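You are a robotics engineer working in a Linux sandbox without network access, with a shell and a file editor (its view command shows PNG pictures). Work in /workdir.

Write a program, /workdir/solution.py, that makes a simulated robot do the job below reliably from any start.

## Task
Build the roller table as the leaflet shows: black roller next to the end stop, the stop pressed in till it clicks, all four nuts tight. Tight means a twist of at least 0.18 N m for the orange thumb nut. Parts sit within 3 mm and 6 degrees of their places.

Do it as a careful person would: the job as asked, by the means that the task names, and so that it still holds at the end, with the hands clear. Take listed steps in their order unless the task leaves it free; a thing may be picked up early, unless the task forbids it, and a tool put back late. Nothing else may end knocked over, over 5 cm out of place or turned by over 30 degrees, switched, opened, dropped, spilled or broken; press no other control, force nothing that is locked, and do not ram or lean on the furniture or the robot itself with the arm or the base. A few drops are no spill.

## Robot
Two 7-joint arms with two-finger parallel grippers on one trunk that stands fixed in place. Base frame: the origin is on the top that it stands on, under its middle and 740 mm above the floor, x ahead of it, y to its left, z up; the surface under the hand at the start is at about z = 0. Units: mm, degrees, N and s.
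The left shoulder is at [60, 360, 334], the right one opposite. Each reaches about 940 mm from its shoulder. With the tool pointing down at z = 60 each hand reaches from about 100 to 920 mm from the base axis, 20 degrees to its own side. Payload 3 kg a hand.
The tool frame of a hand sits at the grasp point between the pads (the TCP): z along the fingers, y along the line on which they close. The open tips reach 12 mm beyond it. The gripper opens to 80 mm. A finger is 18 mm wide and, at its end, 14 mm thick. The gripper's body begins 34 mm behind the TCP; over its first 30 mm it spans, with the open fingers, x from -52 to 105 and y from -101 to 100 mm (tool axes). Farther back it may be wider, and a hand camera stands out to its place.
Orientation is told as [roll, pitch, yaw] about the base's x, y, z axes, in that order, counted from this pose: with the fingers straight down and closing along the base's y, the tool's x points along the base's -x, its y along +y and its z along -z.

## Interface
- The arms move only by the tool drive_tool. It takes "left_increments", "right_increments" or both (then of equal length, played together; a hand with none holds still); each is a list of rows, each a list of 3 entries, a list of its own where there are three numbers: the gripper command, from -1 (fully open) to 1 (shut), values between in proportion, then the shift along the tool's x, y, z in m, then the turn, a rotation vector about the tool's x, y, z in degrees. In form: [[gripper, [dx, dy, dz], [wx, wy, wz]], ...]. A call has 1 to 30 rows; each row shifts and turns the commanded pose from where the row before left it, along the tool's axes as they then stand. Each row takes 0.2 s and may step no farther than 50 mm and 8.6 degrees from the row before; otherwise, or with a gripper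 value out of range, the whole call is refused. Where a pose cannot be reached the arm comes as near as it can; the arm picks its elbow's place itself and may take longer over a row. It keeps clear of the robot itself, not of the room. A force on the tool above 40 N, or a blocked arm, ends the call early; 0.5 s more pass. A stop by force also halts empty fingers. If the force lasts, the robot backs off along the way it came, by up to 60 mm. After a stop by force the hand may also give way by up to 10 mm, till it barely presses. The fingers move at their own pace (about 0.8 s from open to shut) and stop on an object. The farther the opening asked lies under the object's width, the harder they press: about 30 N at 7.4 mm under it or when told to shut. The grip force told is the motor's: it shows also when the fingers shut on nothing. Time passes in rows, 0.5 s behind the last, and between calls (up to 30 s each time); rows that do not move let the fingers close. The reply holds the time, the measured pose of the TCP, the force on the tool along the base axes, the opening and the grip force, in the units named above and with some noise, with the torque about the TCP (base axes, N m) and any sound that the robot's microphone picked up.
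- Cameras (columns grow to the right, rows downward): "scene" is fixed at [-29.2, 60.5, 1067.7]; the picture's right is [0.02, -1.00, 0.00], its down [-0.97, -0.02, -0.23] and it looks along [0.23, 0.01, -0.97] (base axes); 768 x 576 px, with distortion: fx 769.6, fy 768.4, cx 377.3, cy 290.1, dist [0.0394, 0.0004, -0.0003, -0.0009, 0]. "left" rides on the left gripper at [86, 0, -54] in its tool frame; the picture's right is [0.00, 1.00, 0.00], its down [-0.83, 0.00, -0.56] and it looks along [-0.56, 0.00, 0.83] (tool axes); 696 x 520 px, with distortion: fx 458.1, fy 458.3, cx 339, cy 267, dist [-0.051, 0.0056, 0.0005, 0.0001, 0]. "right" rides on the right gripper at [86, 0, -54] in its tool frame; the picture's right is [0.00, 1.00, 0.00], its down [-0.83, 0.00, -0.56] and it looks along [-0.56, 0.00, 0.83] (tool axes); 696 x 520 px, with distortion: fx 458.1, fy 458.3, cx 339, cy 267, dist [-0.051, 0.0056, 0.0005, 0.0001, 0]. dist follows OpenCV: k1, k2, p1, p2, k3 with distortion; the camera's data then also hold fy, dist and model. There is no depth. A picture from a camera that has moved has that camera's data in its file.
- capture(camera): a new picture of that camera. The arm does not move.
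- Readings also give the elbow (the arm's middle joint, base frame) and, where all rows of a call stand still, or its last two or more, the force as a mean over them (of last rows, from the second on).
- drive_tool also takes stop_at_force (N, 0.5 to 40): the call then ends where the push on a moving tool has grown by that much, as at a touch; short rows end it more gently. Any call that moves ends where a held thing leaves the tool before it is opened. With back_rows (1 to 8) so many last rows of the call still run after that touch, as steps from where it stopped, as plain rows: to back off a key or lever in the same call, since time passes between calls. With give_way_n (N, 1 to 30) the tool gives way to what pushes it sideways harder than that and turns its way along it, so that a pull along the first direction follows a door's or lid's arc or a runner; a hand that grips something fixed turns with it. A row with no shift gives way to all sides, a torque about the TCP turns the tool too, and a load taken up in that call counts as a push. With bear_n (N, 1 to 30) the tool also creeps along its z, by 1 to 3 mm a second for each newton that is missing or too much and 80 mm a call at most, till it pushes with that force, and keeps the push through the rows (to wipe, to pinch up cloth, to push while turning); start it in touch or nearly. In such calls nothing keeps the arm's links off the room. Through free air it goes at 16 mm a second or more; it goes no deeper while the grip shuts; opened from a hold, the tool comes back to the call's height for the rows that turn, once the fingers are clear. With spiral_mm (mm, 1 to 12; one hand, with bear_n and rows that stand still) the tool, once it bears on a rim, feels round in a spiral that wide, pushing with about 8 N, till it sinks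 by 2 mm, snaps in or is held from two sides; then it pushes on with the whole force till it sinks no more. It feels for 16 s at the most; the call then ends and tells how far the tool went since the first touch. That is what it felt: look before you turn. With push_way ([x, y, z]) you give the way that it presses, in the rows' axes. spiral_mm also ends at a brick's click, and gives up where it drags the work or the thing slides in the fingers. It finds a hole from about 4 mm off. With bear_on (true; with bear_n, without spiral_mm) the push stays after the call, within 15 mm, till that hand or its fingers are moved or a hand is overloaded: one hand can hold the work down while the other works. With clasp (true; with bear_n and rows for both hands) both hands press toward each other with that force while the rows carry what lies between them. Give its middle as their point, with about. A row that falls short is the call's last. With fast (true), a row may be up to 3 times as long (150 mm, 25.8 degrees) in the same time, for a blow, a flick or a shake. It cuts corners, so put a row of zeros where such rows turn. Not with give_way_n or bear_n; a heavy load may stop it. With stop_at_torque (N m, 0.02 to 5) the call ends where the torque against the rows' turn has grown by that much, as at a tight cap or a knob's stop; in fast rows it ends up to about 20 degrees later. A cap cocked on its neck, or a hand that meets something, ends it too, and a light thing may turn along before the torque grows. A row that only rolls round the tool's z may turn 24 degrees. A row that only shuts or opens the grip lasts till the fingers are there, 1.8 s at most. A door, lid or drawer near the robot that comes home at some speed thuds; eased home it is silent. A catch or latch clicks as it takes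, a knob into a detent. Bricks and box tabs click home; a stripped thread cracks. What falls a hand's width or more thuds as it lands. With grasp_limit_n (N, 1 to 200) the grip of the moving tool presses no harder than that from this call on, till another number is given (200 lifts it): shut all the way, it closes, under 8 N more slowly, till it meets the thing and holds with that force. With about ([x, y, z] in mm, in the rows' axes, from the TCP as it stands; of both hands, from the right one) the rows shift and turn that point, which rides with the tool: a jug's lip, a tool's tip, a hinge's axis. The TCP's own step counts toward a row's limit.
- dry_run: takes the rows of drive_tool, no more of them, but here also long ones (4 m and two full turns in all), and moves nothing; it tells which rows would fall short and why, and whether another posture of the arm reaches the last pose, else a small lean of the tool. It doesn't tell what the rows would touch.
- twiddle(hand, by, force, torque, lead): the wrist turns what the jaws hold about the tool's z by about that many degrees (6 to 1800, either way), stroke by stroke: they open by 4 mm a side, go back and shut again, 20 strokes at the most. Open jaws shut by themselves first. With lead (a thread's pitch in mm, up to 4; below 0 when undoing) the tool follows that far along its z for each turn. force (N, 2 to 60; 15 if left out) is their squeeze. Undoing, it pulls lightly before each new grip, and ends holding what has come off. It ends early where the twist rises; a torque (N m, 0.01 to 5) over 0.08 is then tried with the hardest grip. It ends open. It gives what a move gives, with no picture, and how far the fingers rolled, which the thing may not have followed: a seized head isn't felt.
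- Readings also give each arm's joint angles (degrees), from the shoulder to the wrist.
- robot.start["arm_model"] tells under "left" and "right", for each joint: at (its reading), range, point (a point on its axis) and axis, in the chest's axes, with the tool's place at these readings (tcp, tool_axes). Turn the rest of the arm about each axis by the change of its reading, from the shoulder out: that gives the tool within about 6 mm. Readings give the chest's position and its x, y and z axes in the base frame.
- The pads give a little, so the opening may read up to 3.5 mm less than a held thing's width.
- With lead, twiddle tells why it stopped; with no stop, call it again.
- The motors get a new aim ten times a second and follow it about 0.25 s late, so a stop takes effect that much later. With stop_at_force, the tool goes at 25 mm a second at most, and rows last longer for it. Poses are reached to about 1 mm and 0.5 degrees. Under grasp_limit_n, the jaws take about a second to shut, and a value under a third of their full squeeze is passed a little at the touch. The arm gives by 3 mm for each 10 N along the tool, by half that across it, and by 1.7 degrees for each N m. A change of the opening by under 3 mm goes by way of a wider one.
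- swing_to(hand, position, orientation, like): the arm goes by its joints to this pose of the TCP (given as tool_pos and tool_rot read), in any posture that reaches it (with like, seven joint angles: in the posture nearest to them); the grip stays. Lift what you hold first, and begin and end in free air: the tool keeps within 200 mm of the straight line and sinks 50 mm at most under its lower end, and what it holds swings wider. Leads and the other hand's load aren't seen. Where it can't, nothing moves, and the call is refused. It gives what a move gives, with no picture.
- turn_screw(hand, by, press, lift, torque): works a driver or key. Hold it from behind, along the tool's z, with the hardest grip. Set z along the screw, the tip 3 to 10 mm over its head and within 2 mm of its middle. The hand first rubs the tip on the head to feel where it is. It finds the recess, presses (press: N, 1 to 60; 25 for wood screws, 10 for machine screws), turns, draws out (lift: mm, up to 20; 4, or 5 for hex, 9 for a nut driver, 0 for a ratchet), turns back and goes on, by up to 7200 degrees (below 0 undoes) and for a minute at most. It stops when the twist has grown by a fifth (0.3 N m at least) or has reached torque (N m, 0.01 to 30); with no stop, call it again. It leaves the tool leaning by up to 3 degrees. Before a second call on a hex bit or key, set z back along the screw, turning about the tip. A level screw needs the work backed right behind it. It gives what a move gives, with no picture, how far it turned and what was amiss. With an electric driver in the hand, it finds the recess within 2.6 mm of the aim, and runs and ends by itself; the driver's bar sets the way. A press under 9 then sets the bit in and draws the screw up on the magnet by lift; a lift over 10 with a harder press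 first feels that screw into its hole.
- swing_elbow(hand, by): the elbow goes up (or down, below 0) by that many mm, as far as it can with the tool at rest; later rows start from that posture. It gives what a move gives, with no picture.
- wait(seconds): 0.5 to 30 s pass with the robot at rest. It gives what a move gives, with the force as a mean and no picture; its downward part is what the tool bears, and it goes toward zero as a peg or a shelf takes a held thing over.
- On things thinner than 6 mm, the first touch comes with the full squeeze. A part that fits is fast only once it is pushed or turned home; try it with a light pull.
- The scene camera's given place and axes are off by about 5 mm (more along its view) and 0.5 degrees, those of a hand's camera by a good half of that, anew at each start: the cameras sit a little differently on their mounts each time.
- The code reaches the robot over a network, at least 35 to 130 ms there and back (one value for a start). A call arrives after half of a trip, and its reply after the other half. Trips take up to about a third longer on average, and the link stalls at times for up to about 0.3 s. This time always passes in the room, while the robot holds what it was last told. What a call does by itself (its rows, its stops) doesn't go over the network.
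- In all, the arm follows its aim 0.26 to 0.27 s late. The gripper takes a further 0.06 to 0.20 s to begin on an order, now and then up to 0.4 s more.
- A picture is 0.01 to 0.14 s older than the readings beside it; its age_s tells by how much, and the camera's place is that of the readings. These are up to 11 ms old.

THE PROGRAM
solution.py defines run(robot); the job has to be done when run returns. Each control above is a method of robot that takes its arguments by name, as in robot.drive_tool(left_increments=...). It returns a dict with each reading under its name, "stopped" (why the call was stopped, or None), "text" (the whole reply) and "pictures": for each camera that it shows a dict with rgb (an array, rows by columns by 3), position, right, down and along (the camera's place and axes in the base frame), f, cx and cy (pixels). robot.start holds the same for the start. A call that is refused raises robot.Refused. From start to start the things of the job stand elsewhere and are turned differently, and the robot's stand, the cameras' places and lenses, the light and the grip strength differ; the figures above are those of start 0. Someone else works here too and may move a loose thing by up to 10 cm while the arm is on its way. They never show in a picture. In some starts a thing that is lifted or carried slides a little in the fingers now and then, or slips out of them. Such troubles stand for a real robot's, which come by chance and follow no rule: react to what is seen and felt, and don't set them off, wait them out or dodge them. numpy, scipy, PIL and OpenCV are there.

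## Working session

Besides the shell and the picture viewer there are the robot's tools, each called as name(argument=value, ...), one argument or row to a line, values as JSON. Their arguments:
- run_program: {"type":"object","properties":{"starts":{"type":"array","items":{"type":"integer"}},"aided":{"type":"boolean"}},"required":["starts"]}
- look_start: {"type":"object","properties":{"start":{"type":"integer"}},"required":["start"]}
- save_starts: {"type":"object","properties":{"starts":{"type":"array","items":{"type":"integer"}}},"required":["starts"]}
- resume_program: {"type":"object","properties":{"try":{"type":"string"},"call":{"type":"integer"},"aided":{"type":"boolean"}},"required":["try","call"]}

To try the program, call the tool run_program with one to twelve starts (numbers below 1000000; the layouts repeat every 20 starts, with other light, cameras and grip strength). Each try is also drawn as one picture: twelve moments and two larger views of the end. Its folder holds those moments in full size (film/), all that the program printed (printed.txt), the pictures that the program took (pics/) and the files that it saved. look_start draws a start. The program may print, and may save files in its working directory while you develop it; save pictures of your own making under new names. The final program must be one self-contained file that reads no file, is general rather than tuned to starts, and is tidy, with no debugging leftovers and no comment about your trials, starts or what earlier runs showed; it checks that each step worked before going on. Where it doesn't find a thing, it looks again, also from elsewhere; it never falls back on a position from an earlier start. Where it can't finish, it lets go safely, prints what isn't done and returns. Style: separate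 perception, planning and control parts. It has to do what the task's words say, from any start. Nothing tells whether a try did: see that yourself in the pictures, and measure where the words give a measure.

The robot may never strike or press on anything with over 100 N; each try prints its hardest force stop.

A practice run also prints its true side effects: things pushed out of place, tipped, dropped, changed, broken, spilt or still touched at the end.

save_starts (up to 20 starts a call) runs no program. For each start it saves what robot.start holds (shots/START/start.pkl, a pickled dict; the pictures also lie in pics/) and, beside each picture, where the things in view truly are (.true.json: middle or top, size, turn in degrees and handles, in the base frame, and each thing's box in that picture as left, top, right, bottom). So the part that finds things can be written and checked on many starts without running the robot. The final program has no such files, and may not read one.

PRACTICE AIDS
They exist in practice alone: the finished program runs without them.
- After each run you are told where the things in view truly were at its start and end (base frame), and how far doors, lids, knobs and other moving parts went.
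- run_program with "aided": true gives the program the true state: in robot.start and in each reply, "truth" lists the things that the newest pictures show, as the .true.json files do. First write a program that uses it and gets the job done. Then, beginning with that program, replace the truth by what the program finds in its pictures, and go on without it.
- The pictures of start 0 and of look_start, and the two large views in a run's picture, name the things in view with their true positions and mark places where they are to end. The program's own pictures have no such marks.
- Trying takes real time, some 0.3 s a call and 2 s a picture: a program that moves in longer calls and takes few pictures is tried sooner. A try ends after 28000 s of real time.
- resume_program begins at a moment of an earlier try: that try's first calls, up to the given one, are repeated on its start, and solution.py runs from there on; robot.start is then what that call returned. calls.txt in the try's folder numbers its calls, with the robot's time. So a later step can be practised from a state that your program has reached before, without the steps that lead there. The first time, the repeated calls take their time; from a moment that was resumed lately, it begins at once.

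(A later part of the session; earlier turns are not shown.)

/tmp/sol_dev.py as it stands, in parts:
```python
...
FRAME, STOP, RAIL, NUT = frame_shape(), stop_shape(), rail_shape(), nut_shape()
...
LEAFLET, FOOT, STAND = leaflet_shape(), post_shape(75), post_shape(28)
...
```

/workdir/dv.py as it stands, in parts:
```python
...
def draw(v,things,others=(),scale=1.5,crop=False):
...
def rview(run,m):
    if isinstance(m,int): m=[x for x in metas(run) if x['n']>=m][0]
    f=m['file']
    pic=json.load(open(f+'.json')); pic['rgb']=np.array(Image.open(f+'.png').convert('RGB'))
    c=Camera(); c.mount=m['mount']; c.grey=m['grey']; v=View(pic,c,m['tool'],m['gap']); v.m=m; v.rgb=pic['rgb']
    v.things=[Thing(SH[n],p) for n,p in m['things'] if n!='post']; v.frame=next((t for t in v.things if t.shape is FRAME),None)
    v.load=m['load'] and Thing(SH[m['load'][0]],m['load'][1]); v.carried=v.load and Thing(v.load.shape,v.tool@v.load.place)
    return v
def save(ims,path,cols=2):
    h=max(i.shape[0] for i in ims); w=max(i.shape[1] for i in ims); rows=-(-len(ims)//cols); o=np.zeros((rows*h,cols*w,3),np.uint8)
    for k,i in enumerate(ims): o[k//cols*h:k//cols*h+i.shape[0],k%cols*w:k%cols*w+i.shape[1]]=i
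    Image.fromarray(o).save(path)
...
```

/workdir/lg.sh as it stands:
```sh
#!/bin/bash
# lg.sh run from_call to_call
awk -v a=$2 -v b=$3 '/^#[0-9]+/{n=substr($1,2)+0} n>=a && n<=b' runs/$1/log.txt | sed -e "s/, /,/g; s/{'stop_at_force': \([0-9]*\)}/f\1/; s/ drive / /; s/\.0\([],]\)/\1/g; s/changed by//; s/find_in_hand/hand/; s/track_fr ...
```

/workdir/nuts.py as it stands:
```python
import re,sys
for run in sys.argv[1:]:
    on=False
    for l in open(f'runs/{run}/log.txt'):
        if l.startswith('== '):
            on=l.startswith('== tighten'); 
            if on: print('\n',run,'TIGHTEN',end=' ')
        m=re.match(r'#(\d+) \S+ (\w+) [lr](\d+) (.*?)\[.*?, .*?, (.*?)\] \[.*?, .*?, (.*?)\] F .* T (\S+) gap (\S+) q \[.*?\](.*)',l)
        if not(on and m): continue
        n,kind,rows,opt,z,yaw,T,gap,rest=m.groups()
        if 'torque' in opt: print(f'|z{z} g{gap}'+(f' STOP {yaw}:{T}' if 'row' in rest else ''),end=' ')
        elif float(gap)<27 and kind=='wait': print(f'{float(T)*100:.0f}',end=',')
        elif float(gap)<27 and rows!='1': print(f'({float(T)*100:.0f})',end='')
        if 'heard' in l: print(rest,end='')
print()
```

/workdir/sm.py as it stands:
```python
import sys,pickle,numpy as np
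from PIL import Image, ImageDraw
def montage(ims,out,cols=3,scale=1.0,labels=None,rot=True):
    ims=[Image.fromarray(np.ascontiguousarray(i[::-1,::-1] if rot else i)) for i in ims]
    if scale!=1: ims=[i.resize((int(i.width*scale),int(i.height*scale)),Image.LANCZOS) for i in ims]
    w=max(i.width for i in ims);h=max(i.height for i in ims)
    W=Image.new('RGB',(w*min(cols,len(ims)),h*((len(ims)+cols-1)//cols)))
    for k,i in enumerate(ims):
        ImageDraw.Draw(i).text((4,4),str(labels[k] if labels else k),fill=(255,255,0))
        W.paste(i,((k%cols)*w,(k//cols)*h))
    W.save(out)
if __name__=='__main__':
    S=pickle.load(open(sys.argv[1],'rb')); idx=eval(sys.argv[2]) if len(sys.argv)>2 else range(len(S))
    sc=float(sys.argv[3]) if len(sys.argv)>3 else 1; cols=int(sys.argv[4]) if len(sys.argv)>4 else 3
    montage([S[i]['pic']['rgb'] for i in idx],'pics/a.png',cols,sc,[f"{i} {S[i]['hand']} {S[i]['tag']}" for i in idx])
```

run_program(
  starts=[6,7,8,9,10,11,12,13],
)

```text
start 6: the program ran to its end; ended at 1075 s after 570 calls; force stops 0; side effects: none; picture: runs/020_start6/film.png
truly, at the start (base frame, mm): roller table frame middle [310.0, 143.0, 36.0], turned -94.0 degrees; silver roller middle [283.0, 543.0, 21.0], turned -88.0 degrees; silver roller middle [286.0, 479.0, 21.0], turned -88.0 degrees; silver roller middle [289.0, 415.0, 21.0], turned -88.0 degrees; silver roller middle [292.0, 351.0, 21.0], turned -88.0 degrees; silver roller middle [230.0, -76.0, 21.0], turned -90.0 degrees; black brake roller middle [230.0, -136.0, 21.0], turned -90.0 degrees; purple guide rail middle [353.0, 450.0, 14.0], turned -88.0 degrees; purple guide rail middle [329.0, -176.0, 14.0], turned -90.0 degrees; orange thumb nut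 middle [205.0, -231.0, 16.0], turned -90.0 degrees; orange thumb nut middle [205.0, -286.0, 16.0], turned -90.0 degrees; orange thumb nut middle [261.0, -231.0, 16.0], turned -90.0 degrees; orange thumb nut middle [261.0, -286.0, 16.0], turned -90.0 degrees; pink end stop middle [233.0, -182.0, 33.0], turned -90.0 degrees; leaflet middle [502.0, 85.0, 133.0], turned -89.0 degrees
truly, at the end (base frame, mm): roller table frame middle [311.0, 138.0, 36.0], turned -95.0 degrees; silver roller middle [321.0, 252.0, 41.0], turned -95.0 degrees; silver roller middle [317.0, 211.0, 41.0], turned -95.0 degrees; silver roller middle [313.0, 172.0, 41.0], turned -95.0 degrees; silver roller middle [310.0, 132.0, 41.0], turned -95.0 degrees; silver roller middle [307.0, 92.0, 41.0], turned -95.0 degrees; black brake roller middle [302.0, 53.0, 41.0], turned -95.0 degrees; purple guide rail middle [356.0, 148.0, 56.0], turned -96.0 degrees; purple guide rail middle [269.0, 156.0, 56.0], turned -95.0 degrees; orange thumb nut middle [363.0, 227.0, 69.0], turned -132.0 degrees; orange thumb nut middle [276.0, 236.0, 69.0], turned -128.0 degrees; orange thumb nut middle [348.0, 68.0, 69.0], turned -124.0 degrees; orange thumb nut middle [261.0, 76.0, 69.0], turned -125.0 degrees; pink end stop middle [299.0, 10.0, 55.0], turned -95.0 degrees; left parts board of the roller table middle [288.0, 448.0, 8.0], turned -88.0 degrees; green cloth middle [458.0, -706.0, 15.0]
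nut: the nut does not show in its place
The roller table is built.

start 7: the program ran to its end; ended at 994 s after 483 calls; force stops 0; side effects: none; picture: runs/020_start7/film.png
truly, at the start (base frame, mm): roller table frame middle [265.0, 136.0, 36.0], turned -98.0 degrees; silver roller middle [247.0, 477.0, 21.0], turned -89.0 degrees; silver roller middle [248.0, 413.0, 21.0], turned -89.0 degrees; silver roller middle [249.0, 349.0, 21.0], turned -89.0 degrees; silver roller middle [230.0, -76.0, 21.0], turned -90.0 degrees; black brake roller middle [230.0, -136.0, 21.0], turned -90.0 degrees; purple guide rail middle [313.0, 446.0, 14.0], turned -89.0 degrees; purple guide rail middle [329.0, -176.0, 14.0], turned -90.0 degrees; orange thumb nut middle [205.0, -231.0, 16.0], turned -90.0 degrees; orange thumb nut middle [205.0, -286.0, 16.0], turned -90.0 degrees; orange thumb nut middle [261.0, -231.0, 16.0], turned -90.0 degrees; orange thumb nut middle [261.0, -286.0, 16.0], turned -90.0 degrees; pink end stop middle [233.0, -182.0, 33.0], turned -90.0 degrees; leaflet middle [533.0, 97.0, 133.0], turned -93.0 degrees; second window handle middle [779.0, -393.0, 607.0], turned to 0.0 degrees (shut 0.0, open 90.0); right parts board of the roller table middle [263.0, -176.0, 8.0], turned -90.0 degrees
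truly, at the end (base frame, mm): roller table frame middle [262.0, 132.0, 36.0], turned -97.0 degrees; silver roller middle [277.0, 245.0, 41.0], turned -97.0 degrees; silver roller middle [272.0, 205.0, 41.0], turned -97.0 degrees; silver roller middle [267.0, 166.0, 41.0], turned -97.0 degrees; silver roller middle [261.0, 126.0, 41.0], turned -97.0 degrees; silver roller middle [256.0, 87.0, 41.0], turned -97.0 degrees; black brake roller middle [251.0, 47.0, 41.0], turned -97.0 degrees; purple guide rail middle [308.0, 141.0, 56.0], turned -97.0 degrees; purple guide rail middle [221.0, 151.0, 56.0], turned -98.0 degrees; orange thumb nut middle [318.0, 220.0, 69.0], turned -124.0 degrees; orange thumb nut middle [210.0, 72.0, 69.0], turned -131.0 degrees; orange thumb nut middle [297.0, 61.0, 69.0], turned -131.0 degrees; orange thumb nut middle [231.0, 231.0, 69.0], turned -129.0 degrees; pink end stop middle [246.0, 5.0, 55.0], turned -98.0 degrees; left parts board of the roller table middle [247.0, 444.0, 8.0], turned -89.0 degrees; green cloth middle [458.0, -706.0, 15.0]
truly, parts that move: second window handle turns from 0 (shut) to 90 (open) degrees: 0 at the start, 0 to 0 on the way, 0 at the end
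The roller table is built.

start 8: the program ran to its end; ended at 470 s after 237 calls; force stops 0; side effects: none; picture: runs/020_start8/film.png
truly, at the start (base frame, mm): roller table frame middle [296.0, 133.0, 36.0], turned -104.0 degrees; silver roller middle [256.0, 484.0, 21.0], turned -86.0 degrees; silver roller middle [260.0, 420.0, 21.0], turned -86.0 degrees; silver roller middle [264.0, 356.0, 21.0], turned -86.0 degrees; silver roller middle [230.0, -76.0, 21.0], turned -90.0 degrees; black brake roller middle [230.0, -136.0, 21.0], turned -90.0 degrees; purple guide rail middle [324.0, 456.0, 14.0], turned -86.0 degrees; purple guide rail middle [329.0, -176.0, 14.0], turned -90.0 degrees; orange thumb nut middle [205.0, -231.0, 16.0], turned -90.0 degrees; orange thumb nut middle [205.0, -286.0, 16.0], turned -90.0 degrees; orange thumb nut middle [261.0, -231.0, 16.0], turned -90.0 degrees; orange thumb nut middle [261.0, -286.0, 16.0], turned -90.0 degrees; pink end stop middle [233.0, -182.0, 33.0], turned -90.0 degrees; leaflet middle [517.0, 216.0, 133.0], turned -88.0 degrees; right parts board of the roller table middle [263.0, -176.0, 8.0], turned -90.0 degrees; left parts board of the roller table middle [258.0, 452.0, 8.0], turned -86.0 degrees
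truly, at the end (base frame, mm): roller table frame middle [296.0, 131.0, 36.0], turned -104.0 degrees; silver roller middle [323.0, 241.0, 41.0], turned -104.0 degrees; silver roller middle [314.0, 203.0, 41.0], turned -104.0 degrees; silver roller middle [303.0, 163.0, 41.0], turned -104.0 degrees; silver roller middle [294.0, 125.0, 41.0], turned -104.0 degrees; silver roller middle [284.0, 86.0, 41.0], turned -104.0 degrees; black brake roller middle [274.0, 47.0, 41.0], turned -104.0 degrees; purple guide rail middle [350.0, 429.0, 16.0], turned -108.0 degrees; purple guide rail middle [342.0, 133.0, 56.0], turned -104.0 degrees; orange thumb nut middle [205.0, -231.0, 16.0], turned -90.0 degrees; orange thumb nut middle [205.0, -286.0, 16.0], turned -90.0 degrees; orange thumb nut middle [261.0, -231.0, 16.0], turned -90.0 degrees; orange thumb nut middle [261.0, -286.0, 16.0], turned -90.0 degrees; pink end stop middle [265.0, 6.0, 55.0], turned -104.0 degrees; left parts board of the roller table middle [257.0, 454.0, 8.0], turned -87.0 degrees; green cloth middle [458.0, -706.0, 15.0]
end stop: the end stop slipped out of the fingers
rail: the rail slipped out of the fingers
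rail: the left hand was stopped on its way
rail: the left hand was stopped on its way
rail: the fingers did not close well on the rail
rail: the fingers did not close well on the rail
rail: the rail is no longer where it was
Giving up: the rail is no longer where it was
Not done: rail, nut, nut, nut, nut

start 9: the program ran to its end; ended at 1045 s after 515 calls; force stops 0; side effects: none; picture: runs/020_start9/film.png
truly, at the start (base frame, mm): roller table frame middle [272.0, 133.0, 36.0], turned -79.0 degrees; silver roller middle [300.0, 553.0, 21.0], turned -93.0 degrees; silver roller middle [297.0, 489.0, 21.0], turned -93.0 degrees; silver roller middle [294.0, 425.0, 21.0], turned -93.0 degrees; silver roller middle [291.0, 361.0, 21.0], turned -93.0 degrees; silver roller middle [230.0, -76.0, 21.0], turned -90.0 degrees; black brake roller middle [230.0, -136.0, 21.0], turned -90.0 degrees; purple guide rail middle [361.0, 454.0, 14.0], turned -93.0 degrees; purple guide rail middle [329.0, -176.0, 14.0], turned -90.0 degrees; orange thumb nut middle [205.0, -231.0, 16.0], turned -90.0 degrees; orange thumb nut middle [205.0, -286.0, 16.0], turned -90.0 degrees; orange thumb nut middle [261.0, -231.0, 16.0], turned -90.0 degrees; orange thumb nut middle [261.0, -286.0, 16.0], turned -90.0 degrees; pink end stop middle [233.0, -182.0, 33.0], turned -90.0 degrees; leaflet middle [508.0, 17.0, 133.0], turned -98.0 degrees; left parts board of the roller table middle [295.0, 457.0, 8.0], turned -93.0 degrees
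truly, at the end (base frame, mm): roller table frame middle [269.0, 129.0, 36.0], turned -79.0 degrees; silver roller middle [248.0, 241.0, 41.0], turned -79.0 degrees; silver roller middle [256.0, 202.0, 41.0], turned -79.0 degrees; silver roller middle [263.0, 162.0, 41.0], turned -79.0 degrees; silver roller middle [271.0, 124.0, 41.0], turned -79.0 degrees; silver roller middle [278.0, 84.0, 41.0], turned -79.0 degrees; black brake roller middle [286.0, 45.0, 41.0], turned -79.0 degrees; purple guide rail middle [310.0, 152.0, 56.0], turned -79.0 degrees; purple guide rail middle [224.0, 134.0, 56.0], turned -79.0 degrees; orange thumb nut middle [295.0, 230.0, 69.0], turned -50.0 degrees; orange thumb nut middle [209.0, 213.0, 69.0], turned -21.0 degrees; orange thumb nut middle [325.0, 72.0, 69.0], turned -126.0 degrees; orange thumb nut middle [239.0, 56.0, 69.0], turned -5.0 degrees; pink end stop middle [294.0, 3.0, 55.0], turned -79.0 degrees; left parts board of the roller table middle [296.0, 456.0, 8.0], turned -93.0 degrees; green cloth middle [458.0, -706.0, 15.0]
The roller table is built.

start 10: the program ran to its end; ended at 1563 s after 953 calls; force stops 0; side effects: none; picture: runs/020_start10/film.png
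truly, at the start (base frame, mm): roller table frame middle [258.0, 140.0, 36.0], turned -93.0 degrees; silver roller middle [273.0, 545.0, 21.0], turned -96.0 degrees; silver roller middle [266.0, 482.0, 21.0], turned -96.0 degrees; silver roller middle [259.0, 418.0, 21.0], turned -96.0 degrees; silver roller middle [252.0, 355.0, 21.0], turned -96.0 degrees; silver roller middle [230.0, -76.0, 21.0], turned -90.0 degrees; black brake roller middle [230.0, -136.0, 21.0], turned -90.0 degrees; purple guide rail middle [328.0, 443.0, 14.0], turned -96.0 degrees; purple guide rail middle [329.0, -176.0, 14.0], turned -90.0 degrees; orange thumb nut middle [205.0, -231.0, 16.0], turned -90.0 degrees; orange thumb nut middle [205.0, -286.0, 16.0], turned -90.0 degrees; orange thumb nut middle [261.0, -231.0, 16.0], turned -90.0 degrees; orange thumb nut middle [261.0, -286.0, 16.0], turned -90.0 degrees; pink end stop middle [233.0, -182.0, 33.0], turned -90.0 degrees; leaflet middle [514.0, 212.0, 133.0], turned -86.0 degrees; second window handle middle [779.0, -394.0, 607.0], turned to 0.0 degrees (shut 0.0, open 90.0)
truly, at the end (base frame, mm): roller table frame middle [258.0, 140.0, 36.0], turned -93.0 degrees; silver roller middle [265.0, 253.0, 41.0], turned -93.0 degrees; silver roller middle [263.0, 213.0, 41.0], turned -93.0 degrees; silver roller middle [260.0, 173.0, 41.0], turned -93.0 degrees; silver roller middle [257.0, 134.0, 41.0], turned -93.0 degrees; silver roller middle [255.0, 94.0, 41.0], turned -93.0 degrees; black brake roller middle [254.0, 54.0, 41.0], turned -93.0 degrees; purple guide rail middle [304.0, 151.0, 56.0], turned -93.0 degrees; purple guide rail middle [215.0, 156.0, 56.0], turned -94.0 degrees; orange thumb nut middle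 [307.0, 231.0, 69.0], turned -125.0 degrees; orange thumb nut middle [211.0, 76.0, 69.0], turned -124.0 degrees; orange thumb nut middle [299.0, 72.0, 69.0], turned -126.0 degrees; orange thumb nut middle [219.0, 236.0, 69.0], turned -126.0 degrees; pink end stop middle [251.0, 12.0, 55.0], turned -93.0 degrees; left parts board of the roller table middle [262.0, 449.0, 8.0], turned -96.0 degrees; green cloth middle [458.0, -706.0, 15.0]
truly, parts that move: second window handle turns from 0 (shut) to 90 (open) degrees: 0 at the start, 0 to 0 on the way, 0 at the end
nut: the nut slipped out of the fingers
The roller table is built.

start 11: the program ran to its end; ended at 1004 s after 506 calls; force stops 0; side effects: none; picture: runs/020_start11/film.png
truly, at the start (base frame, mm): roller table frame middle [302.0, 131.0, 36.0], turned -98.0 degrees; silver roller middle [261.0, 555.0, 21.0], turned -85.0 degrees; silver roller middle [267.0, 491.0, 21.0], turned -85.0 degrees; silver roller middle [273.0, 428.0, 21.0], turned -85.0 degrees; silver roller middle [279.0, 364.0, 21.0], turned -85.0 degrees; silver roller middle [230.0, -76.0, 21.0], turned -90.0 degrees; black brake roller middle [230.0, -136.0, 21.0], turned -90.0 degrees; purple guide rail middle [336.0, 465.0, 14.0], turned -85.0 degrees; purple guide rail middle [329.0, -176.0, 14.0], turned -90.0 degrees; orange thumb nut middle [205.0, -231.0, 16.0], turned -90.0 degrees; orange thumb nut middle [205.0, -286.0, 16.0], turned -90.0 degrees; orange thumb nut middle [261.0, -231.0, 16.0], turned -90.0 degrees; orange thumb nut middle [261.0, -286.0, 16.0], turned -90.0 degrees; pink end stop middle [233.0, -182.0, 33.0], turned -90.0 degrees; leaflet middle [543.0, 141.0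, 133.0], turned -93.0 degrees
truly, at the end (base frame, mm): roller table frame middle [300.0, 128.0, 36.0], turned -98.0 degrees; silver roller middle [314.0, 241.0, 41.0], turned -97.0 degrees; silver roller middle [310.0, 201.0, 41.0], turned -98.0 degrees; silver roller middle [304.0, 161.0, 41.0], turned -98.0 degrees; silver roller middle [298.0, 123.0, 41.0], turned -98.0 degrees; silver roller middle [293.0, 83.0, 41.0], turned -98.0 degrees; black brake roller middle [289.0, 43.0, 41.0], turned -97.0 degrees; purple guide rail middle [258.0, 147.0, 56.0], turned -97.0 degrees; purple guide rail middle [346.0, 137.0, 56.0], turned -98.0 degrees; orange thumb nut middle [356.0, 215.0, 69.0], turned -126.0 degrees; orange thumb nut middle [269.0, 227.0, 69.0], turned -127.0 degrees; orange thumb nut middle [335.0, 57.0, 69.0], turned -117.0 degrees; orange thumb nut middle [247.0, 68.0, 69.0], turned -113.0 degrees; pink end stop middle [283.0, 1.0, 55.0], turned -98.0 degrees; left parts board of the roller table middle [270.0, 457.0, 8.0], turned -85.0 degrees; green cloth middle [458.0, -706.0, 15.0]
The roller table is built.

start 12: the program ran to its end; ended at 1066 s after 520 calls; force stops 0; side effects: none; picture: runs/020_start12/film.png
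truly, at the start (base frame, mm): roller table frame middle [280.0, 127.0, 36.0], turned -85.0 degrees; silver roller middle [251.0, 480.0, 21.0], turned -76.0 degrees; silver roller middle [266.0, 417.0, 21.0], turned -76.0 degrees; silver roller middle [281.0, 355.0, 21.0], turned -76.0 degrees; silver roller middle [230.0, -76.0, 21.0], turned -90.0 degrees; black brake roller middle [230.0, -136.0, 21.0], turned -90.0 degrees; purple guide rail middle [322.0, 464.0, 14.0], turned -76.0 degrees; purple guide rail middle [329.0, -176.0, 14.0], turned -90.0 degrees; orange thumb nut middle [205.0, -231.0, 16.0], turned -90.0 degrees; orange thumb nut middle [205.0, -286.0, 16.0], turned -90.0 degrees; orange thumb nut middle [261.0, -231.0, 16.0], turned -90.0 degrees; orange thumb nut middle [261.0, -286.0, 16.0], turned -90.0 degrees; pink end stop middle [233.0, -182.0, 33.0], turned -90.0 degrees; leaflet middle [504.0, 232.0, 133.0], turned -93.0 degrees; right parts board of the roller table middle [263.0, -176.0, 8.0], turned -90.0 degrees
truly, at the end (base frame, mm): roller table frame middle [279.0, 120.0, 36.0], turned -85.0 degrees; silver roller middle [270.0, 233.0, 41.0], turned -86.0 degrees; silver roller middle [273.0, 193.0, 41.0], turned -85.0 degrees; silver roller middle [276.0, 154.0, 41.0], turned -85.0 degrees; silver roller middle [279.0, 114.0, 41.0], turned -85.0 degrees; silver roller middle [284.0, 74.0, 41.0], turned -85.0 degrees; black brake roller middle [286.0, 34.0, 41.0], turned -85.0 degrees; purple guide rail middle [235.0, 129.0, 56.0], turned -85.0 degrees; purple guide rail middle [322.0, 137.0, 56.0], turned -85.0 degrees; orange thumb nut middle [315.0, 217.0, 69.0], turned -117.0 degrees; orange thumb nut middle [228.0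, 210.0, 69.0], turned -132.0 degrees; orange thumb nut middle [329.0, 58.0, 69.0], turned -116.0 degrees; orange thumb nut middle [241.0, 50.0, 69.0], turned -108.0 degrees; pink end stop middle [290.0, -8.0, 55.0], turned -85.0 degrees; left parts board of the roller table middle [258.0, 450.0, 8.0], turned -76.0 degrees; green cloth middle [458.0, -706.0, 15.0]
silver roller: the silver roller slipped out of the fingers
The roller table is built.

start 13: the program ran to its end; ended at 290 s after 118 calls; force stops 0; side effects: none; picture: runs/020_start13/film.png
truly, at the start (base frame, mm): roller table frame middle [296.0, 140.0, 36.0], turned -87.0 degrees; silver roller middle [263.0, 540.0, 21.0], turned -90.0 degrees; silver roller middle [263.0, 476.0, 21.0], turned -90.0 degrees; silver roller middle [263.0, 412.0, 21.0], turned -90.0 degrees; silver roller middle [263.0, 348.0, 21.0], turned -90.0 degrees; silver roller middle [230.0, -76.0, 21.0], turned -90.0 degrees; black brake roller middle [230.0, -136.0, 21.0], turned -90.0 degrees; purple guide rail middle [329.0, 444.0, 14.0], turned -90.0 degrees; purple guide rail middle [329.0, -176.0, 14.0], turned -90.0 degrees; orange thumb nut middle [205.0, -231.0, 16.0], turned -90.0 degrees; orange thumb nut middle [205.0, -286.0, 16.0], turned -90.0 degrees; orange thumb nut middle [261.0, -231.0, 16.0], turned -90.0 degrees; orange thumb nut middle [261.0, -286.0, 16.0], turned -90.0 degrees; pink end stop middle [233.0, -182.0, 33.0], turned -90.0 degrees; leaflet middle [541.0, 139.0, 133.0], turned -91.0 degrees; left parts board of the roller table middle [263.0, 444.0, 8.0], turned -90.0 degrees
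truly, at the end (base frame, mm): roller table frame middle [296.0, 140.0, 36.0], turned -87.0 degrees; silver roller middle [263.0, 540.0, 21.0], turned -90.0 degrees; silver roller middle [263.0, 476.0, 21.0], turned -90.0 degrees; silver roller middle [263.0, 412.0, 21.0], turned -90.0 degrees; silver roller middle [263.0, 348.0, 21.0], turned -90.0 degrees; silver roller middle [230.0, -74.0, 21.0], turned -90.0 degrees; black brake roller middle [299.0, -56.0, 29.0], turned -48.0 degrees; purple guide rail middle [329.0, 444.0, 14.0], turned -90.0 degrees; purple guide rail middle [329.0, -175.0, 14.0], turned -91.0 degrees; orange thumb nut middle [205.0, -229.0, 16.0], turned -90.0 degrees; orange thumb nut middle [205.0, -284.0, 16.0], turned -90.0 degrees; orange thumb nut middle [261.0, -229.0, 16.0], turned -90.0 degrees; orange thumb nut middle [261.0, -284.0, 16.0], turned -90.0 degrees; pink end stop middle [303.0, 12.0, 55.0], turned -87.0 degrees; left parts board of the roller table middle [263.0, 444.0, 8.0], turned -90.0 degrees; green cloth middle [458.0, -706.0, 15.0]
black roller: the black roller slipped out of the fingers
black roller: the black roller is no longer where it was
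black roller: the black roller is no longer where it was
black roller: the black roller is no longer where it was
black roller: the black roller is no longer where it was
black roller: no black roller can be reached
Giving up: no black roller can be reached
Not done: black roller, silver roller, silver roller, silver roller, silver roller, silver roller, rail, rail, nut, nut, nut, nut
```

```bash
cd /workdir; python nuts.py 020_start9 020_start11 020_start12 020_start6 | sed 's/|z[0-9.]* g[0-9.]* |z[0-9.]* g[0-9.]* |z[0-9.]* g[0-9.]* /|||/g' | cut -c1-520
```

```text
 020_start9 TIGHTEN |||||||z76.2 g25.3 |z76.0 g25.4 STOP 173.5:-0.09 (7)(10)(8)(14)(16)(19)(8)(15)(8)(5)(2)(-3)(18)(20)(19)(23)(39)(33)
 020_start9 TIGHTEN |||||||z76.8 g23.6 |z76.4 g23.9 STOP 172.3:-0.01 (16)(12)(23)(18)(20)(26)(36)(33)
 020_start9 TIGHTEN |||||||z76.1 g23.9 |z76.1 g24.7 STOP -145.5:-0.04 (7)(13)(11)(19)(22)(24)(31)(31)(24)(25)(22)(18)(12)(16)(8)(9)(6)(7)(-5)(-3)
 020_start9 TIGHTEN |z81.7 g25.3 STOP -27.2:-0.01 |z80.5 g23.8 STOP -27.6:0.06 |z79.9 g25.2 STOP -25.6:-0.04 |z78.5 g23.8 STOP -25.7:-0.02 |z78.1 g25.3 STOP -25.6:0.01 |z78.1 g23.7 STOP -25.6:-0.01 |z74.6 g25.3 |z76.4 g25.6 STOP 138.2:-0.03 (7)(14)(10)(16)(10)(7)(9)(4)(-5)(14)(24)(20)(24)(23)(37)(36)
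 020_start11 TIGHTEN |||||||z75.9 g23.5 |z75.7 g23.4 STOP 157.7:-0.04 (9)(9)(22)(18)(23)(28)(21)(34)(31)(45)
 020_start11 TIGHTEN |||||||z76.1 g24.9 |z75.8 g24.2 STOP 153.4:-0.04 (-6)(3)(9)(12)(12)(18)(13)(19)(25)(34)(39)
 020_start11 TIGHTEN |||||||z76.2 g25.0 |z77.3 g23.5 STOP -149.1:0.03 (7)(8)(6)(18)(14)(17)(23)(20)(24)(29)(38)
 020_start11 TIGHTEN |||||||z76.0 g24.9 |z76.2 g24.8 STOP 173.3:-0.08 (11)(4)(8)(14)(26)(19)(19)(21)(23)(25)(15)(2)(4)(-5)(-6)(36)(40)(33)
 020_start12 TIGHTEN |||||||z76.2 g23.6 |z77.2 g23.2 STOP 158.1:-0.07 (9)(12)(9)(21)(23)(21)(19)(34)(26)(35)
 020_start12 TIGHTEN |||||||z76.0 g24.8 |z76.6 g23.5 STOP -158.3:0.04 (10)(12)(12)(14)(20)(21)(24)(36)(35)
 020_start12 TIGHTEN ||||z80.0 g24.9 STOP 126.1:0.01 (4)(3)(0)(4)(5)(7)(6)(2)(5)(4)(7)(6)(-1)(0)(4)(2)(-1)(5)(1)(4)||||z76.7 g23.8 STOP 126.0:-0.05 (4)(11)(20)(21)(22)(21)(24)(34)(28)(25)(36)(45)
 020_start12 TIGHTEN |||||||z76.8 g23.5 |z75.7 g24.3 STOP 179.5:-0.09 (14)(15)(14)(25)(12)(28)(34)(23)(45)
 020_start6 TIGHTEN |||||||z76.5 g25.1 |z76.4 g23.6 STOP 153.0:0.03 (9)(13)(2)(10)(18)(14)(9)(25)(33)(38)
 020_start6 TIGHTEN ||||||||||||||||||||||z76.0 g23.6 |z76.4 g23.9 STOP -34.1:-0.09 (6)(11)|z76.8 g23.6 STOP 47.0:-0.01 (13)(15)(16)(26)(26)(23)(38)(29)
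 020_start6 TIGHTEN |||||||z76.9 g24.9 |z77.2 g24.9 STOP -139.3:-0.06 (10)(15)(10)(19)(23)(22)(26)(20)(13)(14)(9)(6)(2)(-6)(30)(32)(27)(31)
 020_start6 TIGHTEN |||||||z76.2 g24.8 |z75.4 g25.2 STOP 174.7:-0.04 (12)(11)(14)(13)(26)(24)(25)(31)(30)(22)(19)(18)(7)(9)(5)(-6)(21)(37)(44)
```

```bash
cd /workdir && python sm2.py 020_start8 020_start13 020_start10 | cut -c1-260
```

```text
##### 020_start8

34 end stop R t30 x1 l0 !41 end stop slipped out of fingers
41 recover
43 end stop R t30 x1 l0 hand(2.7,0.2,0.6,-8|0.8) h-2.0
60 black R t10 x1 l12 hand(0.3,-0.1,-0.5,-2|0.6) h0.7
90 silver R t15 x18 l8 hand(-0.4,-0.0,0.4,1|0.69) h3.5
105 silver L t25 x19 l0 hand(0.0,-0.1,0.4,-0|0.85) h1.4
121 silver L t25 x19 l0 hand(-0.3,-0.1,0.3,0|0.85) h0.8
135 silver L t20 x2 l16 hand(-0.2,0.0,-0.6,1|0.79) h18.2 h-0.8 fr(1.2,-0.1,-0.1|0.92,231)
152 silver L t20 x2 l16 hand(-0.2,0.0,0.0,1|0.8) h5.4
166 rail R t10 x-3 l0 hand(0.2,-0.0,1.4,-1|0.74) h1.5
181 rail L t25 x-2 l0 !190 rail slipped out of fingers
190 recover
192 rail L t20 x-74 l0 !197 left hand was stopped on its way
197 recover
201 rail L t20 x-74 l0 !205 left hand was stopped on its way
205 recover
210 rail L t20 x-74 l0 !217 fingers did not close well on rail
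217 recover
221 rail L t15 x-75 l0 !227 fingers did not close well on rail
227 recover
231 rail L t15 x-75 l0 !234 rail is no longer where it was !234 rail is no longer where it was !237 rail, nut, nut, nut, nut
##### 020_start13

34 recover
42 end stop R t30 x1 l0 hand(0.6,-0.3,0.2,0|0.86) h10.6 h0.5
58 black R t-10 x-1 l12 !66 black roller slipped out of fingers
66 recover
71 black R t0 x17 l12 !75 black roller is no longer where it was
75 recover
82 black R t0 x17 l12 !86 black roller is no longer where it was
86 recover
93 black R t0 x17 l12 !97 black roller is no longer where it was
97 recover
104 black R t0 x17 l12 !108 black roller is no longer where it was
108 recover
117 black !117 no black roller can be reached !117 no black roller can be reached !118 black roller, silver roller, silver roller, silver roller, silver roller, silver roller, rail, rail, nut, nut, nut, nut
##### 020_start10

30 end stop R t25 x1 l0 hand(-6.4,0.0,1.8,-3|0.56) h11.9 h1.6
48 black R t10 x1 l12 hand(-0.2,0.0,0.0,0|0.61) h3.0
63 silver R t15 x23 l4 hand(-0.0,0.1,0.4,0|0.69) h3.4
80 silver L t25 x19 l0 hand(-0.1,-0.2,0.7,-1|0.84) h9.1 h0.6 fr(-1.9,-0.3,0.4|0.89,263)
97 silver L t25 x19 l0 hand(-0.0,0.1,0.5,0|0.81) h0.1 fr(1.8,0.2,-0.1|0.85,280)
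113 silver L t25 x2 l16 hand(-0.5,-0.1,-0.1,1|0.73) h18.3 h-0.2
129 silver L t25 x19 l16 hand(-0.3,-0.0,0.9,-1|0.76) h10.9 h1.1
144 rail L t25 x-2 l0 hand(0.0,-0.1,0.7,-0|0.69) h2.1
158 rail R t10 x-3 l0 hand(0.5,0.0,0.2,-0|0.69) h0.0 fr(0.2,0.1,0.0|1.0,12)
174 nut R t25 x2 l0 R t0 x0 l0 hand(0.6,-0.0,-0.2,1|0.66) h5.9 fr(-0.0,0.3,-0.2|1.0,34)
202 tighten  fr(0.1,0.7,-0.3|0.97,59) straddle right 300
256 nut R t35 x2 l0 R t0 x0 l0 !275 nut slipped out of fingers
275 recover
281 nut R t0 x0 l0 hand(0.8,-0.0,-1.0,1|0.59) fr(-0.1,-0.3,-0.2|1.0,34) h8.0 h5.7 fr(1.2,0.3,0.4|0.84,32)
298 tighten  straddle right 300
353 nut R t35 x2 l0 R t0 x0 l0 hand(0.8,-0.0,0.2,0|0.71) h7.9 h5.4 fr(-0.3,-0.2,-0.0|0.98,47)
385 tighten  straddle right 300
439 nut R t30 x2 l0 R t0 x0 l0 hand(0.4,-0.0,-0.2,1|0.61) fr(-0.7,-0.6,0.2|0.95,39) h8.3 h5.7 fr(0.6,0.3,0.1|1.0,38)
469 tighten  straddle right 300 !953 The roller table is built.
```

```bash
cd /workdir && python nuts.py 020_start10 | tail -2 | cut -c1-1500; ./lg.sh 020_start10 469 480 200
```

```text
 020_start10 TIGHTEN |z80.6 g25.1 |z81.0 g25.2 |z79.1 g23.3 |z78.5 g25.2 |z77.1 g25.0 |z77.8 g23.6 |z77.3 g24.7 |z76.4 g25.3 STOP 178.6:-0.05 (7)(8)(13)(13)(19)(14)(22)(21)(20)(26)(15)(19)(15)(3)(-4)(1)(29)(40)(29)
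 020_start10 TIGHTEN |z83.0 g25.0 STOP -109.9:0.03 |z81.6 g23.6 STOP -108.3:0.02 |z81.7 g25.1 STOP -109.5:0.0 |z81.8 g24.1 STOP -109.4:-0.03 |z80.9 g25.1 STOP -108.1:0.01 |z82.1 g25.1 STOP -109.7:-0.04 |z81.5 g23.5 STOP -109.9:0.03 |z82.3 g25.2 STOP -110.0:0.05 |z80.5 g23.8 STOP -109.2:-0.02 |z81.4 g24.9 STOP -110.0:-0.06 |z81.5 g24.4 STOP -109.3:-0.01 |z81.3 g24.8 STOP -108.9:0.01 |z81.4 g24.9 STOP -109.5:-0.03 |z81.4 g23.5 STOP -109.7:0.03 |z80.2 g25.4 STOP -109.8:0.01 |z80.9 g23.9 STOP -109.4:-0.01 |z80.7 g25.2 STOP -109.4:0.02 |z81.2 g24.5 STOP -110.2:0.01 |z81.1 g24.7 STOP -109.8:-0.05 |z79.8 g24.7 STOP -110.2:0.0 |z81.5 g24.1 STOP -108.4:0.02 |z80.3 g25.4 STOP -107.9:-0.03 |z81.0 g23.6 STOP -108.6:0.05 |z80.9 g25.1 STOP -108.8:-0.03 |z80.3 g24.5 STOP -109.3:-0.01 |z79.9 g24.6 STOP -109.7:-0.01 |z80.0 g25.1 STOP -109.6:-0.04 |z80.2 g23.5 STOP -108.8:-0.01 |z79.7 g25.0 STOP -109.3:0.0 |z80.4 g24.3 STOP -108.8:0.04 |z80.6 g24.5 STOP -109.3:0.02 |z79.8 g25.2 STOP -109.6:-0.03 |z81.0 g24.2 STOP -109.6:-0.03 |z80.4 g25.2 STOP -109.0:-0.03 |z79.5 g23.6 STOP -108.6:-0.04 |z80.4 g25.4 STOP -109.8:0.0 |z79.0 g24.0 STOP -108.5:-0.03 |z80.2 g24.7 STOP -109.8:-0.02 |z79.4 g25.0 STOP -108.7:0.03 |z80.1 g23.6 STOP -109.2:0.01 |z79.7 g25.1 STOP -111.1:-0.01 |z79.9 g24.0 STOP -110.3:0.0 |z79.2 g25.1 STOP -109.7:-0.03 |z80.5 g24.2 STOP -108.5:-0.02 |z78.8 g25.2 STOP -109.7:-0.01 |z78.8 g24.8 STOP -110.3:0.01 |z78.9 g24.5 STOP -109.5:0.0 |z78.9 g25.6 STOP -108.0:0.01 |z79.5 g23.5 STOP -10
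#469 look
   fit frame [0.6,0.3,-0,-0,0,0.1] 1.0 38
   fit check_seat nut [0.18,0.12,-0,-0,-0,0] 0.96 95
   fit check_seat nut [1.38,-0.27,0,-0,0,-0] 0.28 95
== tighten nut
#470 991.5 r30  [219.4,232.6,117.1] [-0.1,0,-90] F [-0.4,0,0.5] T -0.01 gap 32.5 q [55,110,-165]  
#471 992.3 r1  [219.2,232.6,117.2] [-0.1,0,-90.1] F [0.1,-0.1,-0.3] T -0.02 gap 32.5 q [55,110,-165]  
#472 look
   fit frame [0.43,0.2,0,0,0,0.01] 0.97 67
   fit check_seat nut [0.14,-0.09,0,-0,-0,-0] 0.88 95
   fit check_seat nut [-2.71,-0.06,-0,0,-0,-0] 0.42 95
#473 995.0 r9 f6 [219.2,232.3,82.9] [-0.1,0,-90.1] F [-0.4,-0.3,-0.1] T 0.02 gap 32.5 q [51,110,-164]  
   straddle right 300
#474 996.3 r1  [218.8,232.3,83] [-0.2,0,-90.1] F [-2.4,-0.7,0.2] T -0.01 gap 25.0 q [52,109,-164]  
#475 997.1 r13 {'stop_at_torque': 0.1} [218.3,232.5,83] [-0.2,0,-109.9] F [-3,-2,-0.1] T 0.03 gap 25.0 q [49,110,-146]  ["right hand out of reach,approached as far as the arm can: row 1 (row 1: the ar
#476 998.4 r2  [218.8,233,82.8] [0.1,0.2,-89.6] F [0.8,-0.1,0.1] T -0.03 gap 33.3 q [51,110,-164]  
#477 999.4 r2  [219.1,233,81.6] [0.2,-0.3,-89.9] F [1.2,0.1,0.1] T 0.01 gap 33.3 q [51,109,-164]  
#478 1000.7 r1  [219,233.1,81.7] [0.2,-0.3,-90] F [-1.1,0.5,0.4] T -0.03 gap 23.6 q [51,109,-164]  
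#479 1001.6 r13 {'stop_at_torque': 0.1} [218.9,233.1,81.6] [0.2,-0.3,-108.3] F [-0.7,-0.6,0.6] T 0.02 gap 23.6 q [49,109,-147]  ["right hand out of reach,approached as far as the arm can: row 1 (row 1
#480 1002.9 r2  [218.9,233.2,81.7] [0.2,-0.2,-89.6] F [1,0.3,-0.2] T 0.0 gap 32.7 q [51,109,-164]  
```

```bash
cd /workdir && grep -n "^#475\|^#479" runs/020_start10/log.txt | cut -c130-700; ./lg.sh 020_start10 440 468 130 | grep -v fit; grep -c "out of reach" runs/020_*/log.txt
```

```text
[49.0, 110.0, -146.0]  ["right hand out of reach, approached as far as the arm can: row 1 (row 1: the arm would meet the robot's body; short by 0.0 mm and 3.0 degrees)"]
[49.0, 109.0, -147.0]  ["right hand out of reach, approached as far as the arm can: row 1 (row 1: the arm would meet the robot's body; short by 0.0 mm and 5.0 degrees)"]
#440 dry every row is in reach
   plan (0,'right',4.1,[261,-284,18],[2,0,7.4],[0,30,0],[329,-135,18],0) 40
#441 934.4 r25  [282.4,-271.5,67.3] [-0.1,29.8,29.7] F [0.5,0.3,-0.1] T 0.0 gap 41.6 q [-33,164,-4]  
#442 936.4 swing r0  [282,-271.6,67] [-0.2,29.8,29.7] F [0,1.2,-0.5] T 0.02 gap 41.6 q [-7,164,-2]  
#443 937.5 r2  [284.5,-270.8,69] [-0.1,29.8,29.7] F [0.2,0.7,0.5] T 0.0 gap 41.6 q [-7,164,-2]  
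#444 look
#445 941.1 r14 f6 [261.8,-283.7,26.6] [0,30.3,30.2] F [-0.1,0.5,-0.3] T 0.05 gap 41.6 q [-1,166,-1]  
#446 942.6 r1  [261.9,-283.7,26.5] [0,30.3,30.2] F [0.4,1,-0.2] T 0.01 gap 23.9 q [-1,166,-1]  
#447 943.9 r3  [262.9,-284.6,37.4] [-0.1,30.3,30.2] F [-0.9,-0.5,0.6] T 0.02 gap 23.9 q [-1,167,-2]  
== put_down
#448 946.5 r9  [329.8,-134.1,50.8] [0.2,30.3,29.8] F [-0.9,-0.3,0] T 0.04 gap 23.9 q [7,143,6]  
#449 look
#450 947.9 r2  [329.9,-133.8,32.6] [0.1,29.9,29.8] F [0.1,1.3,0.6] T 0.03 gap 23.9 q [7,143,6]  
#451 950.2 r13 f3 [330.9,-134.3,26.4] [0.1,29.9,29.8] F [-0.5,0.2,0.6] T 0.02 gap 23.9 q [7,142,6] row 8: touch 
#452 951.5 r1  [330.9,-134.3,26.4] [0.1,29.9,29.8] F [0.1,-0.3,1.1] T 0.01 gap 41.8 q [7,142,6]  
#453 953.5 r7  [342.5,-127.1,64.7] [0.1,29.9,29.8] F [0,-0.4,0.9] T -0.01 gap 41.8 q [7,141,6]  
#454 dry every row is in reach
   plan (0,'right',4.7,[330,-135,18],[0,0,4.5],[0,0,0],[-80,-44,72],0) 14
#455 958.3 r15  [330.2,-134.6,73] [0,0.1,74.8] F [1.6,0.9,0.5] T -0.01 gap 41.8 q [12,164,-31]  
#456 look
#457 961.9 r14 f6 [329.4,-135.2,22.3] [0,0.1,74.8] F [-0.5,0.3,-0.4] T 0.02 gap 41.8 q [2,161,-23]  
#458 963.1 r1  [329.4,-135.3,22.3] [0,0.1,74.8] F [-0.2,0.5,0.5] T 0.03 gap 24.3 q [2,161,-23]  
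#459 964.6 r4  [329.3,-135.8,34.8] [0,0.1,74.8] F [0.4,-0.4,-0.5] T 0.0 gap 24.3 q [4,162,-24]  
== insert
#460 969.0 r18  [217.3,232.6,95.3] [0,0.2,71.6] F [0,-0.6,-0.4] T 0.02 gap 24.3 q [21,112,16]  
#461 look
#462 970.7 r3  [219.9,234.4,90.5] [0.2,-1,72.1] F [0.2,-0.1,-0.6] T -0.01 gap 24.3 q [21,113,15]  
#463 971.7 r2  [220,234.2,87.6] [0.2,-1,72.1] F [0.2,-0.2,0] T 0.01 gap 24.3 q [21,113,15]  
#464 973.6 r19 f3 [218.8,233.8,84.8] [0.2,-0.9,72.1] F [-0.8,-0.5,1.2] T 0.0 gap 24.3 q [20,113,16] row 6: touch 
   height 8.3
#465 979.4 r5 {'bear_n': 4,'spiral_mm': 3.5} [218.6,232.9,82.2] [0.2,-1,70.2] F [0.1,-0.3,0.5] T -0.03 gap 24.0 q [20,113,17] row 
   height 5.7
#466 980.3 r15 {'bear_n': 4} [218.6,233,82.2] [0.2,-1,66.5] F [0.7,-0.6,1.3] T 0.0 gap 23.9 q [19,113,21]  ["right hand out of rea
#467 981.4 r1  [218.5,232.8,81] [0.2,-1,66.5] F [0,-0.1,0] T 0.0 gap 32.5 q [19,113,21]  
#468 983.6 r8  [218.6,232.8,123] [0.2,-1,66.5] F [-0.2,0.2,0.7] T 0.01 gap 32.5 q [21,114,19]  
runs/020_start10/log.txt:113
runs/020_start11/log.txt:0
runs/020_start12/log.txt:0
runs/020_start13/log.txt:0
runs/020_start6/log.txt:0
runs/020_start7/log.txt:0
runs/020_start8/log.txt:0
runs/020_start9/log.txt:7
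```

```bash
cd /workdir && ./lg.sh 020_start13 62 75 170; ./lg.sh 020_start8 186 197 170; python - <<'E'
from dv import *
ims=[]
for run,ns in (('020_start13',(68,75)),('020_start8',(192,196))):
    for n in ns:
        v=rview(run,n); ims.append(draw(v,[t for t in v.things if t.shape not in (FRAME,LEAFLET)],v.things,scale=1.0))
save(ims,'/tmp/a.png')
E
```

```text
#62 look
   fit refit black [-0.91,-0.48,-0,-0,0,-0.22] 0.77 140
#63 136.1 r14 f6 [230.4,-134.1,29.8] [0,-10.3,-180] F [-0.6,0.2,0] T -0.01 gap 41.5 q [28,169,-149]  
#64 137.8 r1  [230.3,-134.1,29.8] [0,-10.3,-180] F [0.9,0.5,0] T 0.03 gap 23.6 q [28,169,-150]  
#65 139.2 r4  [230.9,-133.8,41.8] [-0.1,-10.2,180] F [-0.7,-0.7,-0.1] T 0.0 gap 23.6 q [30,170,-150]  
== insert
#66 142.3 r13  [300.2,55.5,103.4] [12.5,-10,-179.2] F [1,0.3,-0.9] T -0.05 gap 0.1 q [32,129,-113] row 13: the held thing left the tool 
black: the black roller slipped out of the fingers
== recover
#67 143.9 r1  [300.3,55.8,103.8] [12.4,-10,-179.2] F [0.4,1.5,-0.8] T -0.01 gap 4.0 q [32,129,-113]  
#68 145.9 r7  [304.7,64.8,145.4] [12.4,-10,-179.2] F [0.4,-0.6,0.6] T 0.0 gap 4.0 q [34,127,-115]  
#69 147.7 swing r0  [304.9,64.9,145.4] [12.6,-10.1,-179.4] F [-0.9,0.1,-0.5] T 0.04 gap 4.0 q [-1,127,-124]  
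#70 154.4 r26  [348.5,128.7,341] [0.2,34,0.2] F [-0.6,-0.6,-0.2] T 0.02 gap 79.8 q [-15,96,43]  
#71 look
   fit frame [0.29,0.7,-0,0,-0,-0.06] 0.73 537
   fit check_seat black [-0.05,-1.11,0,-0,-0,-0] 0.36 129
   scene fra:296,154,0/-87 lea:445,142,0/-91 rai:329,444,14/90 sil:263,476,21/0 sil:263,540,21/0 rai:329,-176,14/90 nut:205,-231,18/0 nut:205,-286,18/0 nut:261,-286,18/0 
== build_in black
#72 dry every row is in reach
   plan (0,'right',5.1,[300,-59,21],[17,0,7.5],[0,0,0],[100,0,41],12) 53
#73 165.7 r30  [287.8,-70,103.3] [-0.1,-0.2,-139.1] F [-0.9,0.4,0] T -0.02 gap 41.5 q [-4,162,-170]  
#74 166.7 r2  [288.5,-69.1,77.2] [-0.1,-0.2,-139.6] F [0.4,1,-0.1] T -0.01 gap 41.5 q [-3,161,-170]  
#75 look
   fit refit black [0,-2.76,0,-0,-0,-3.68] 0.31 148
   fit refit black [3.23,-5.2,-0,-0,-0,-6.56] 0.37 128
black: the black roller is no longer where it was
== recover
#186 look
   fit refit rail [-1.21,-0.06,0,0,0,-0.05] 0.91 76
#187 368.6 l14 f6 [323.5,451.6,26.2] [0.4,25,93.7] F [0.5,0.4,-0.1] T 0.05 gap 39.7 q [-8,162,11]  
#188 369.8 l1  [323.7,451,26.1] [-0.1,25,93.5] F [0.3,0.7,0.7] T 0.01 gap 17.0 q [-7,162,10]  
#189 371.2 l4  [323.3,451,38.2] [-0.1,25.1,93.5] F [-0.7,0,-0.3] T 0.02 gap 17.0 q [-8,164,13]  
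== insert
#190 374.1 l30  [334.5,388.5,111] [-1.6,20.9,53.6] F [0.6,0,-0.3] T 0.0 gap 0.2 q [-4,168,22] row 11: the held thing left the tool 
rail: the rail slipped out of the fingers
== recover
#191 378.0 l12  [349.6,450.3,339] [-0.4,34.4,-0.1] F [0,0.1,0.2] T -0.01 gap 79.8 q [-4,138,-10]  
#192 look
   fit frame [-0.03,-0.38,0,-0,-0,-0.12] 0.92 169
   scene fra:299,144,0/-104 lea:421,212,0/-88 nut:205,-286,18/0 nut:205,-231,18/0 nut:261,-286,18/0 nut:261,-231,18/0 rai:348,429,14/74 [[-1.04,2.73,4.29,-0.05,-0.21,-0.0
== build_in rail
#193 dry every row is in reach
   plan (1,'left',8.2,[348,429,14],[-74.5,0,10.9],[0,20,0],[0,-44,56],0) 5
#194 385.4 l17  [332.6,376.5,72.8] [-0.1,20.2,73.9] F [0.1,-0.4,1] T 0.0 gap 39.9 q [-2,169,26]  
#195 386.4 l2  [331.4,373.4,71.1] [0,19.7,74] F [0.1,-0.9,0.4] T -0.01 gap 39.9 q [-2,170,26]  
#196 look
   fit refit rail [0.08,1.02,0,0,0,-0.26] 0.53 76
   fit refit rail [-0.09,-5.05,0,-0,0,-0.59] 0.71 78
#197 389.9 l15 f6 [331.7,356.6,22.8] [0.1,19.7,73.5] F [0.2,-0.9,1.5] T 0.0 gap 39.9 q [4,164,11] row 14: touch 
rail: the left hand was stopped on its way
== recover
```

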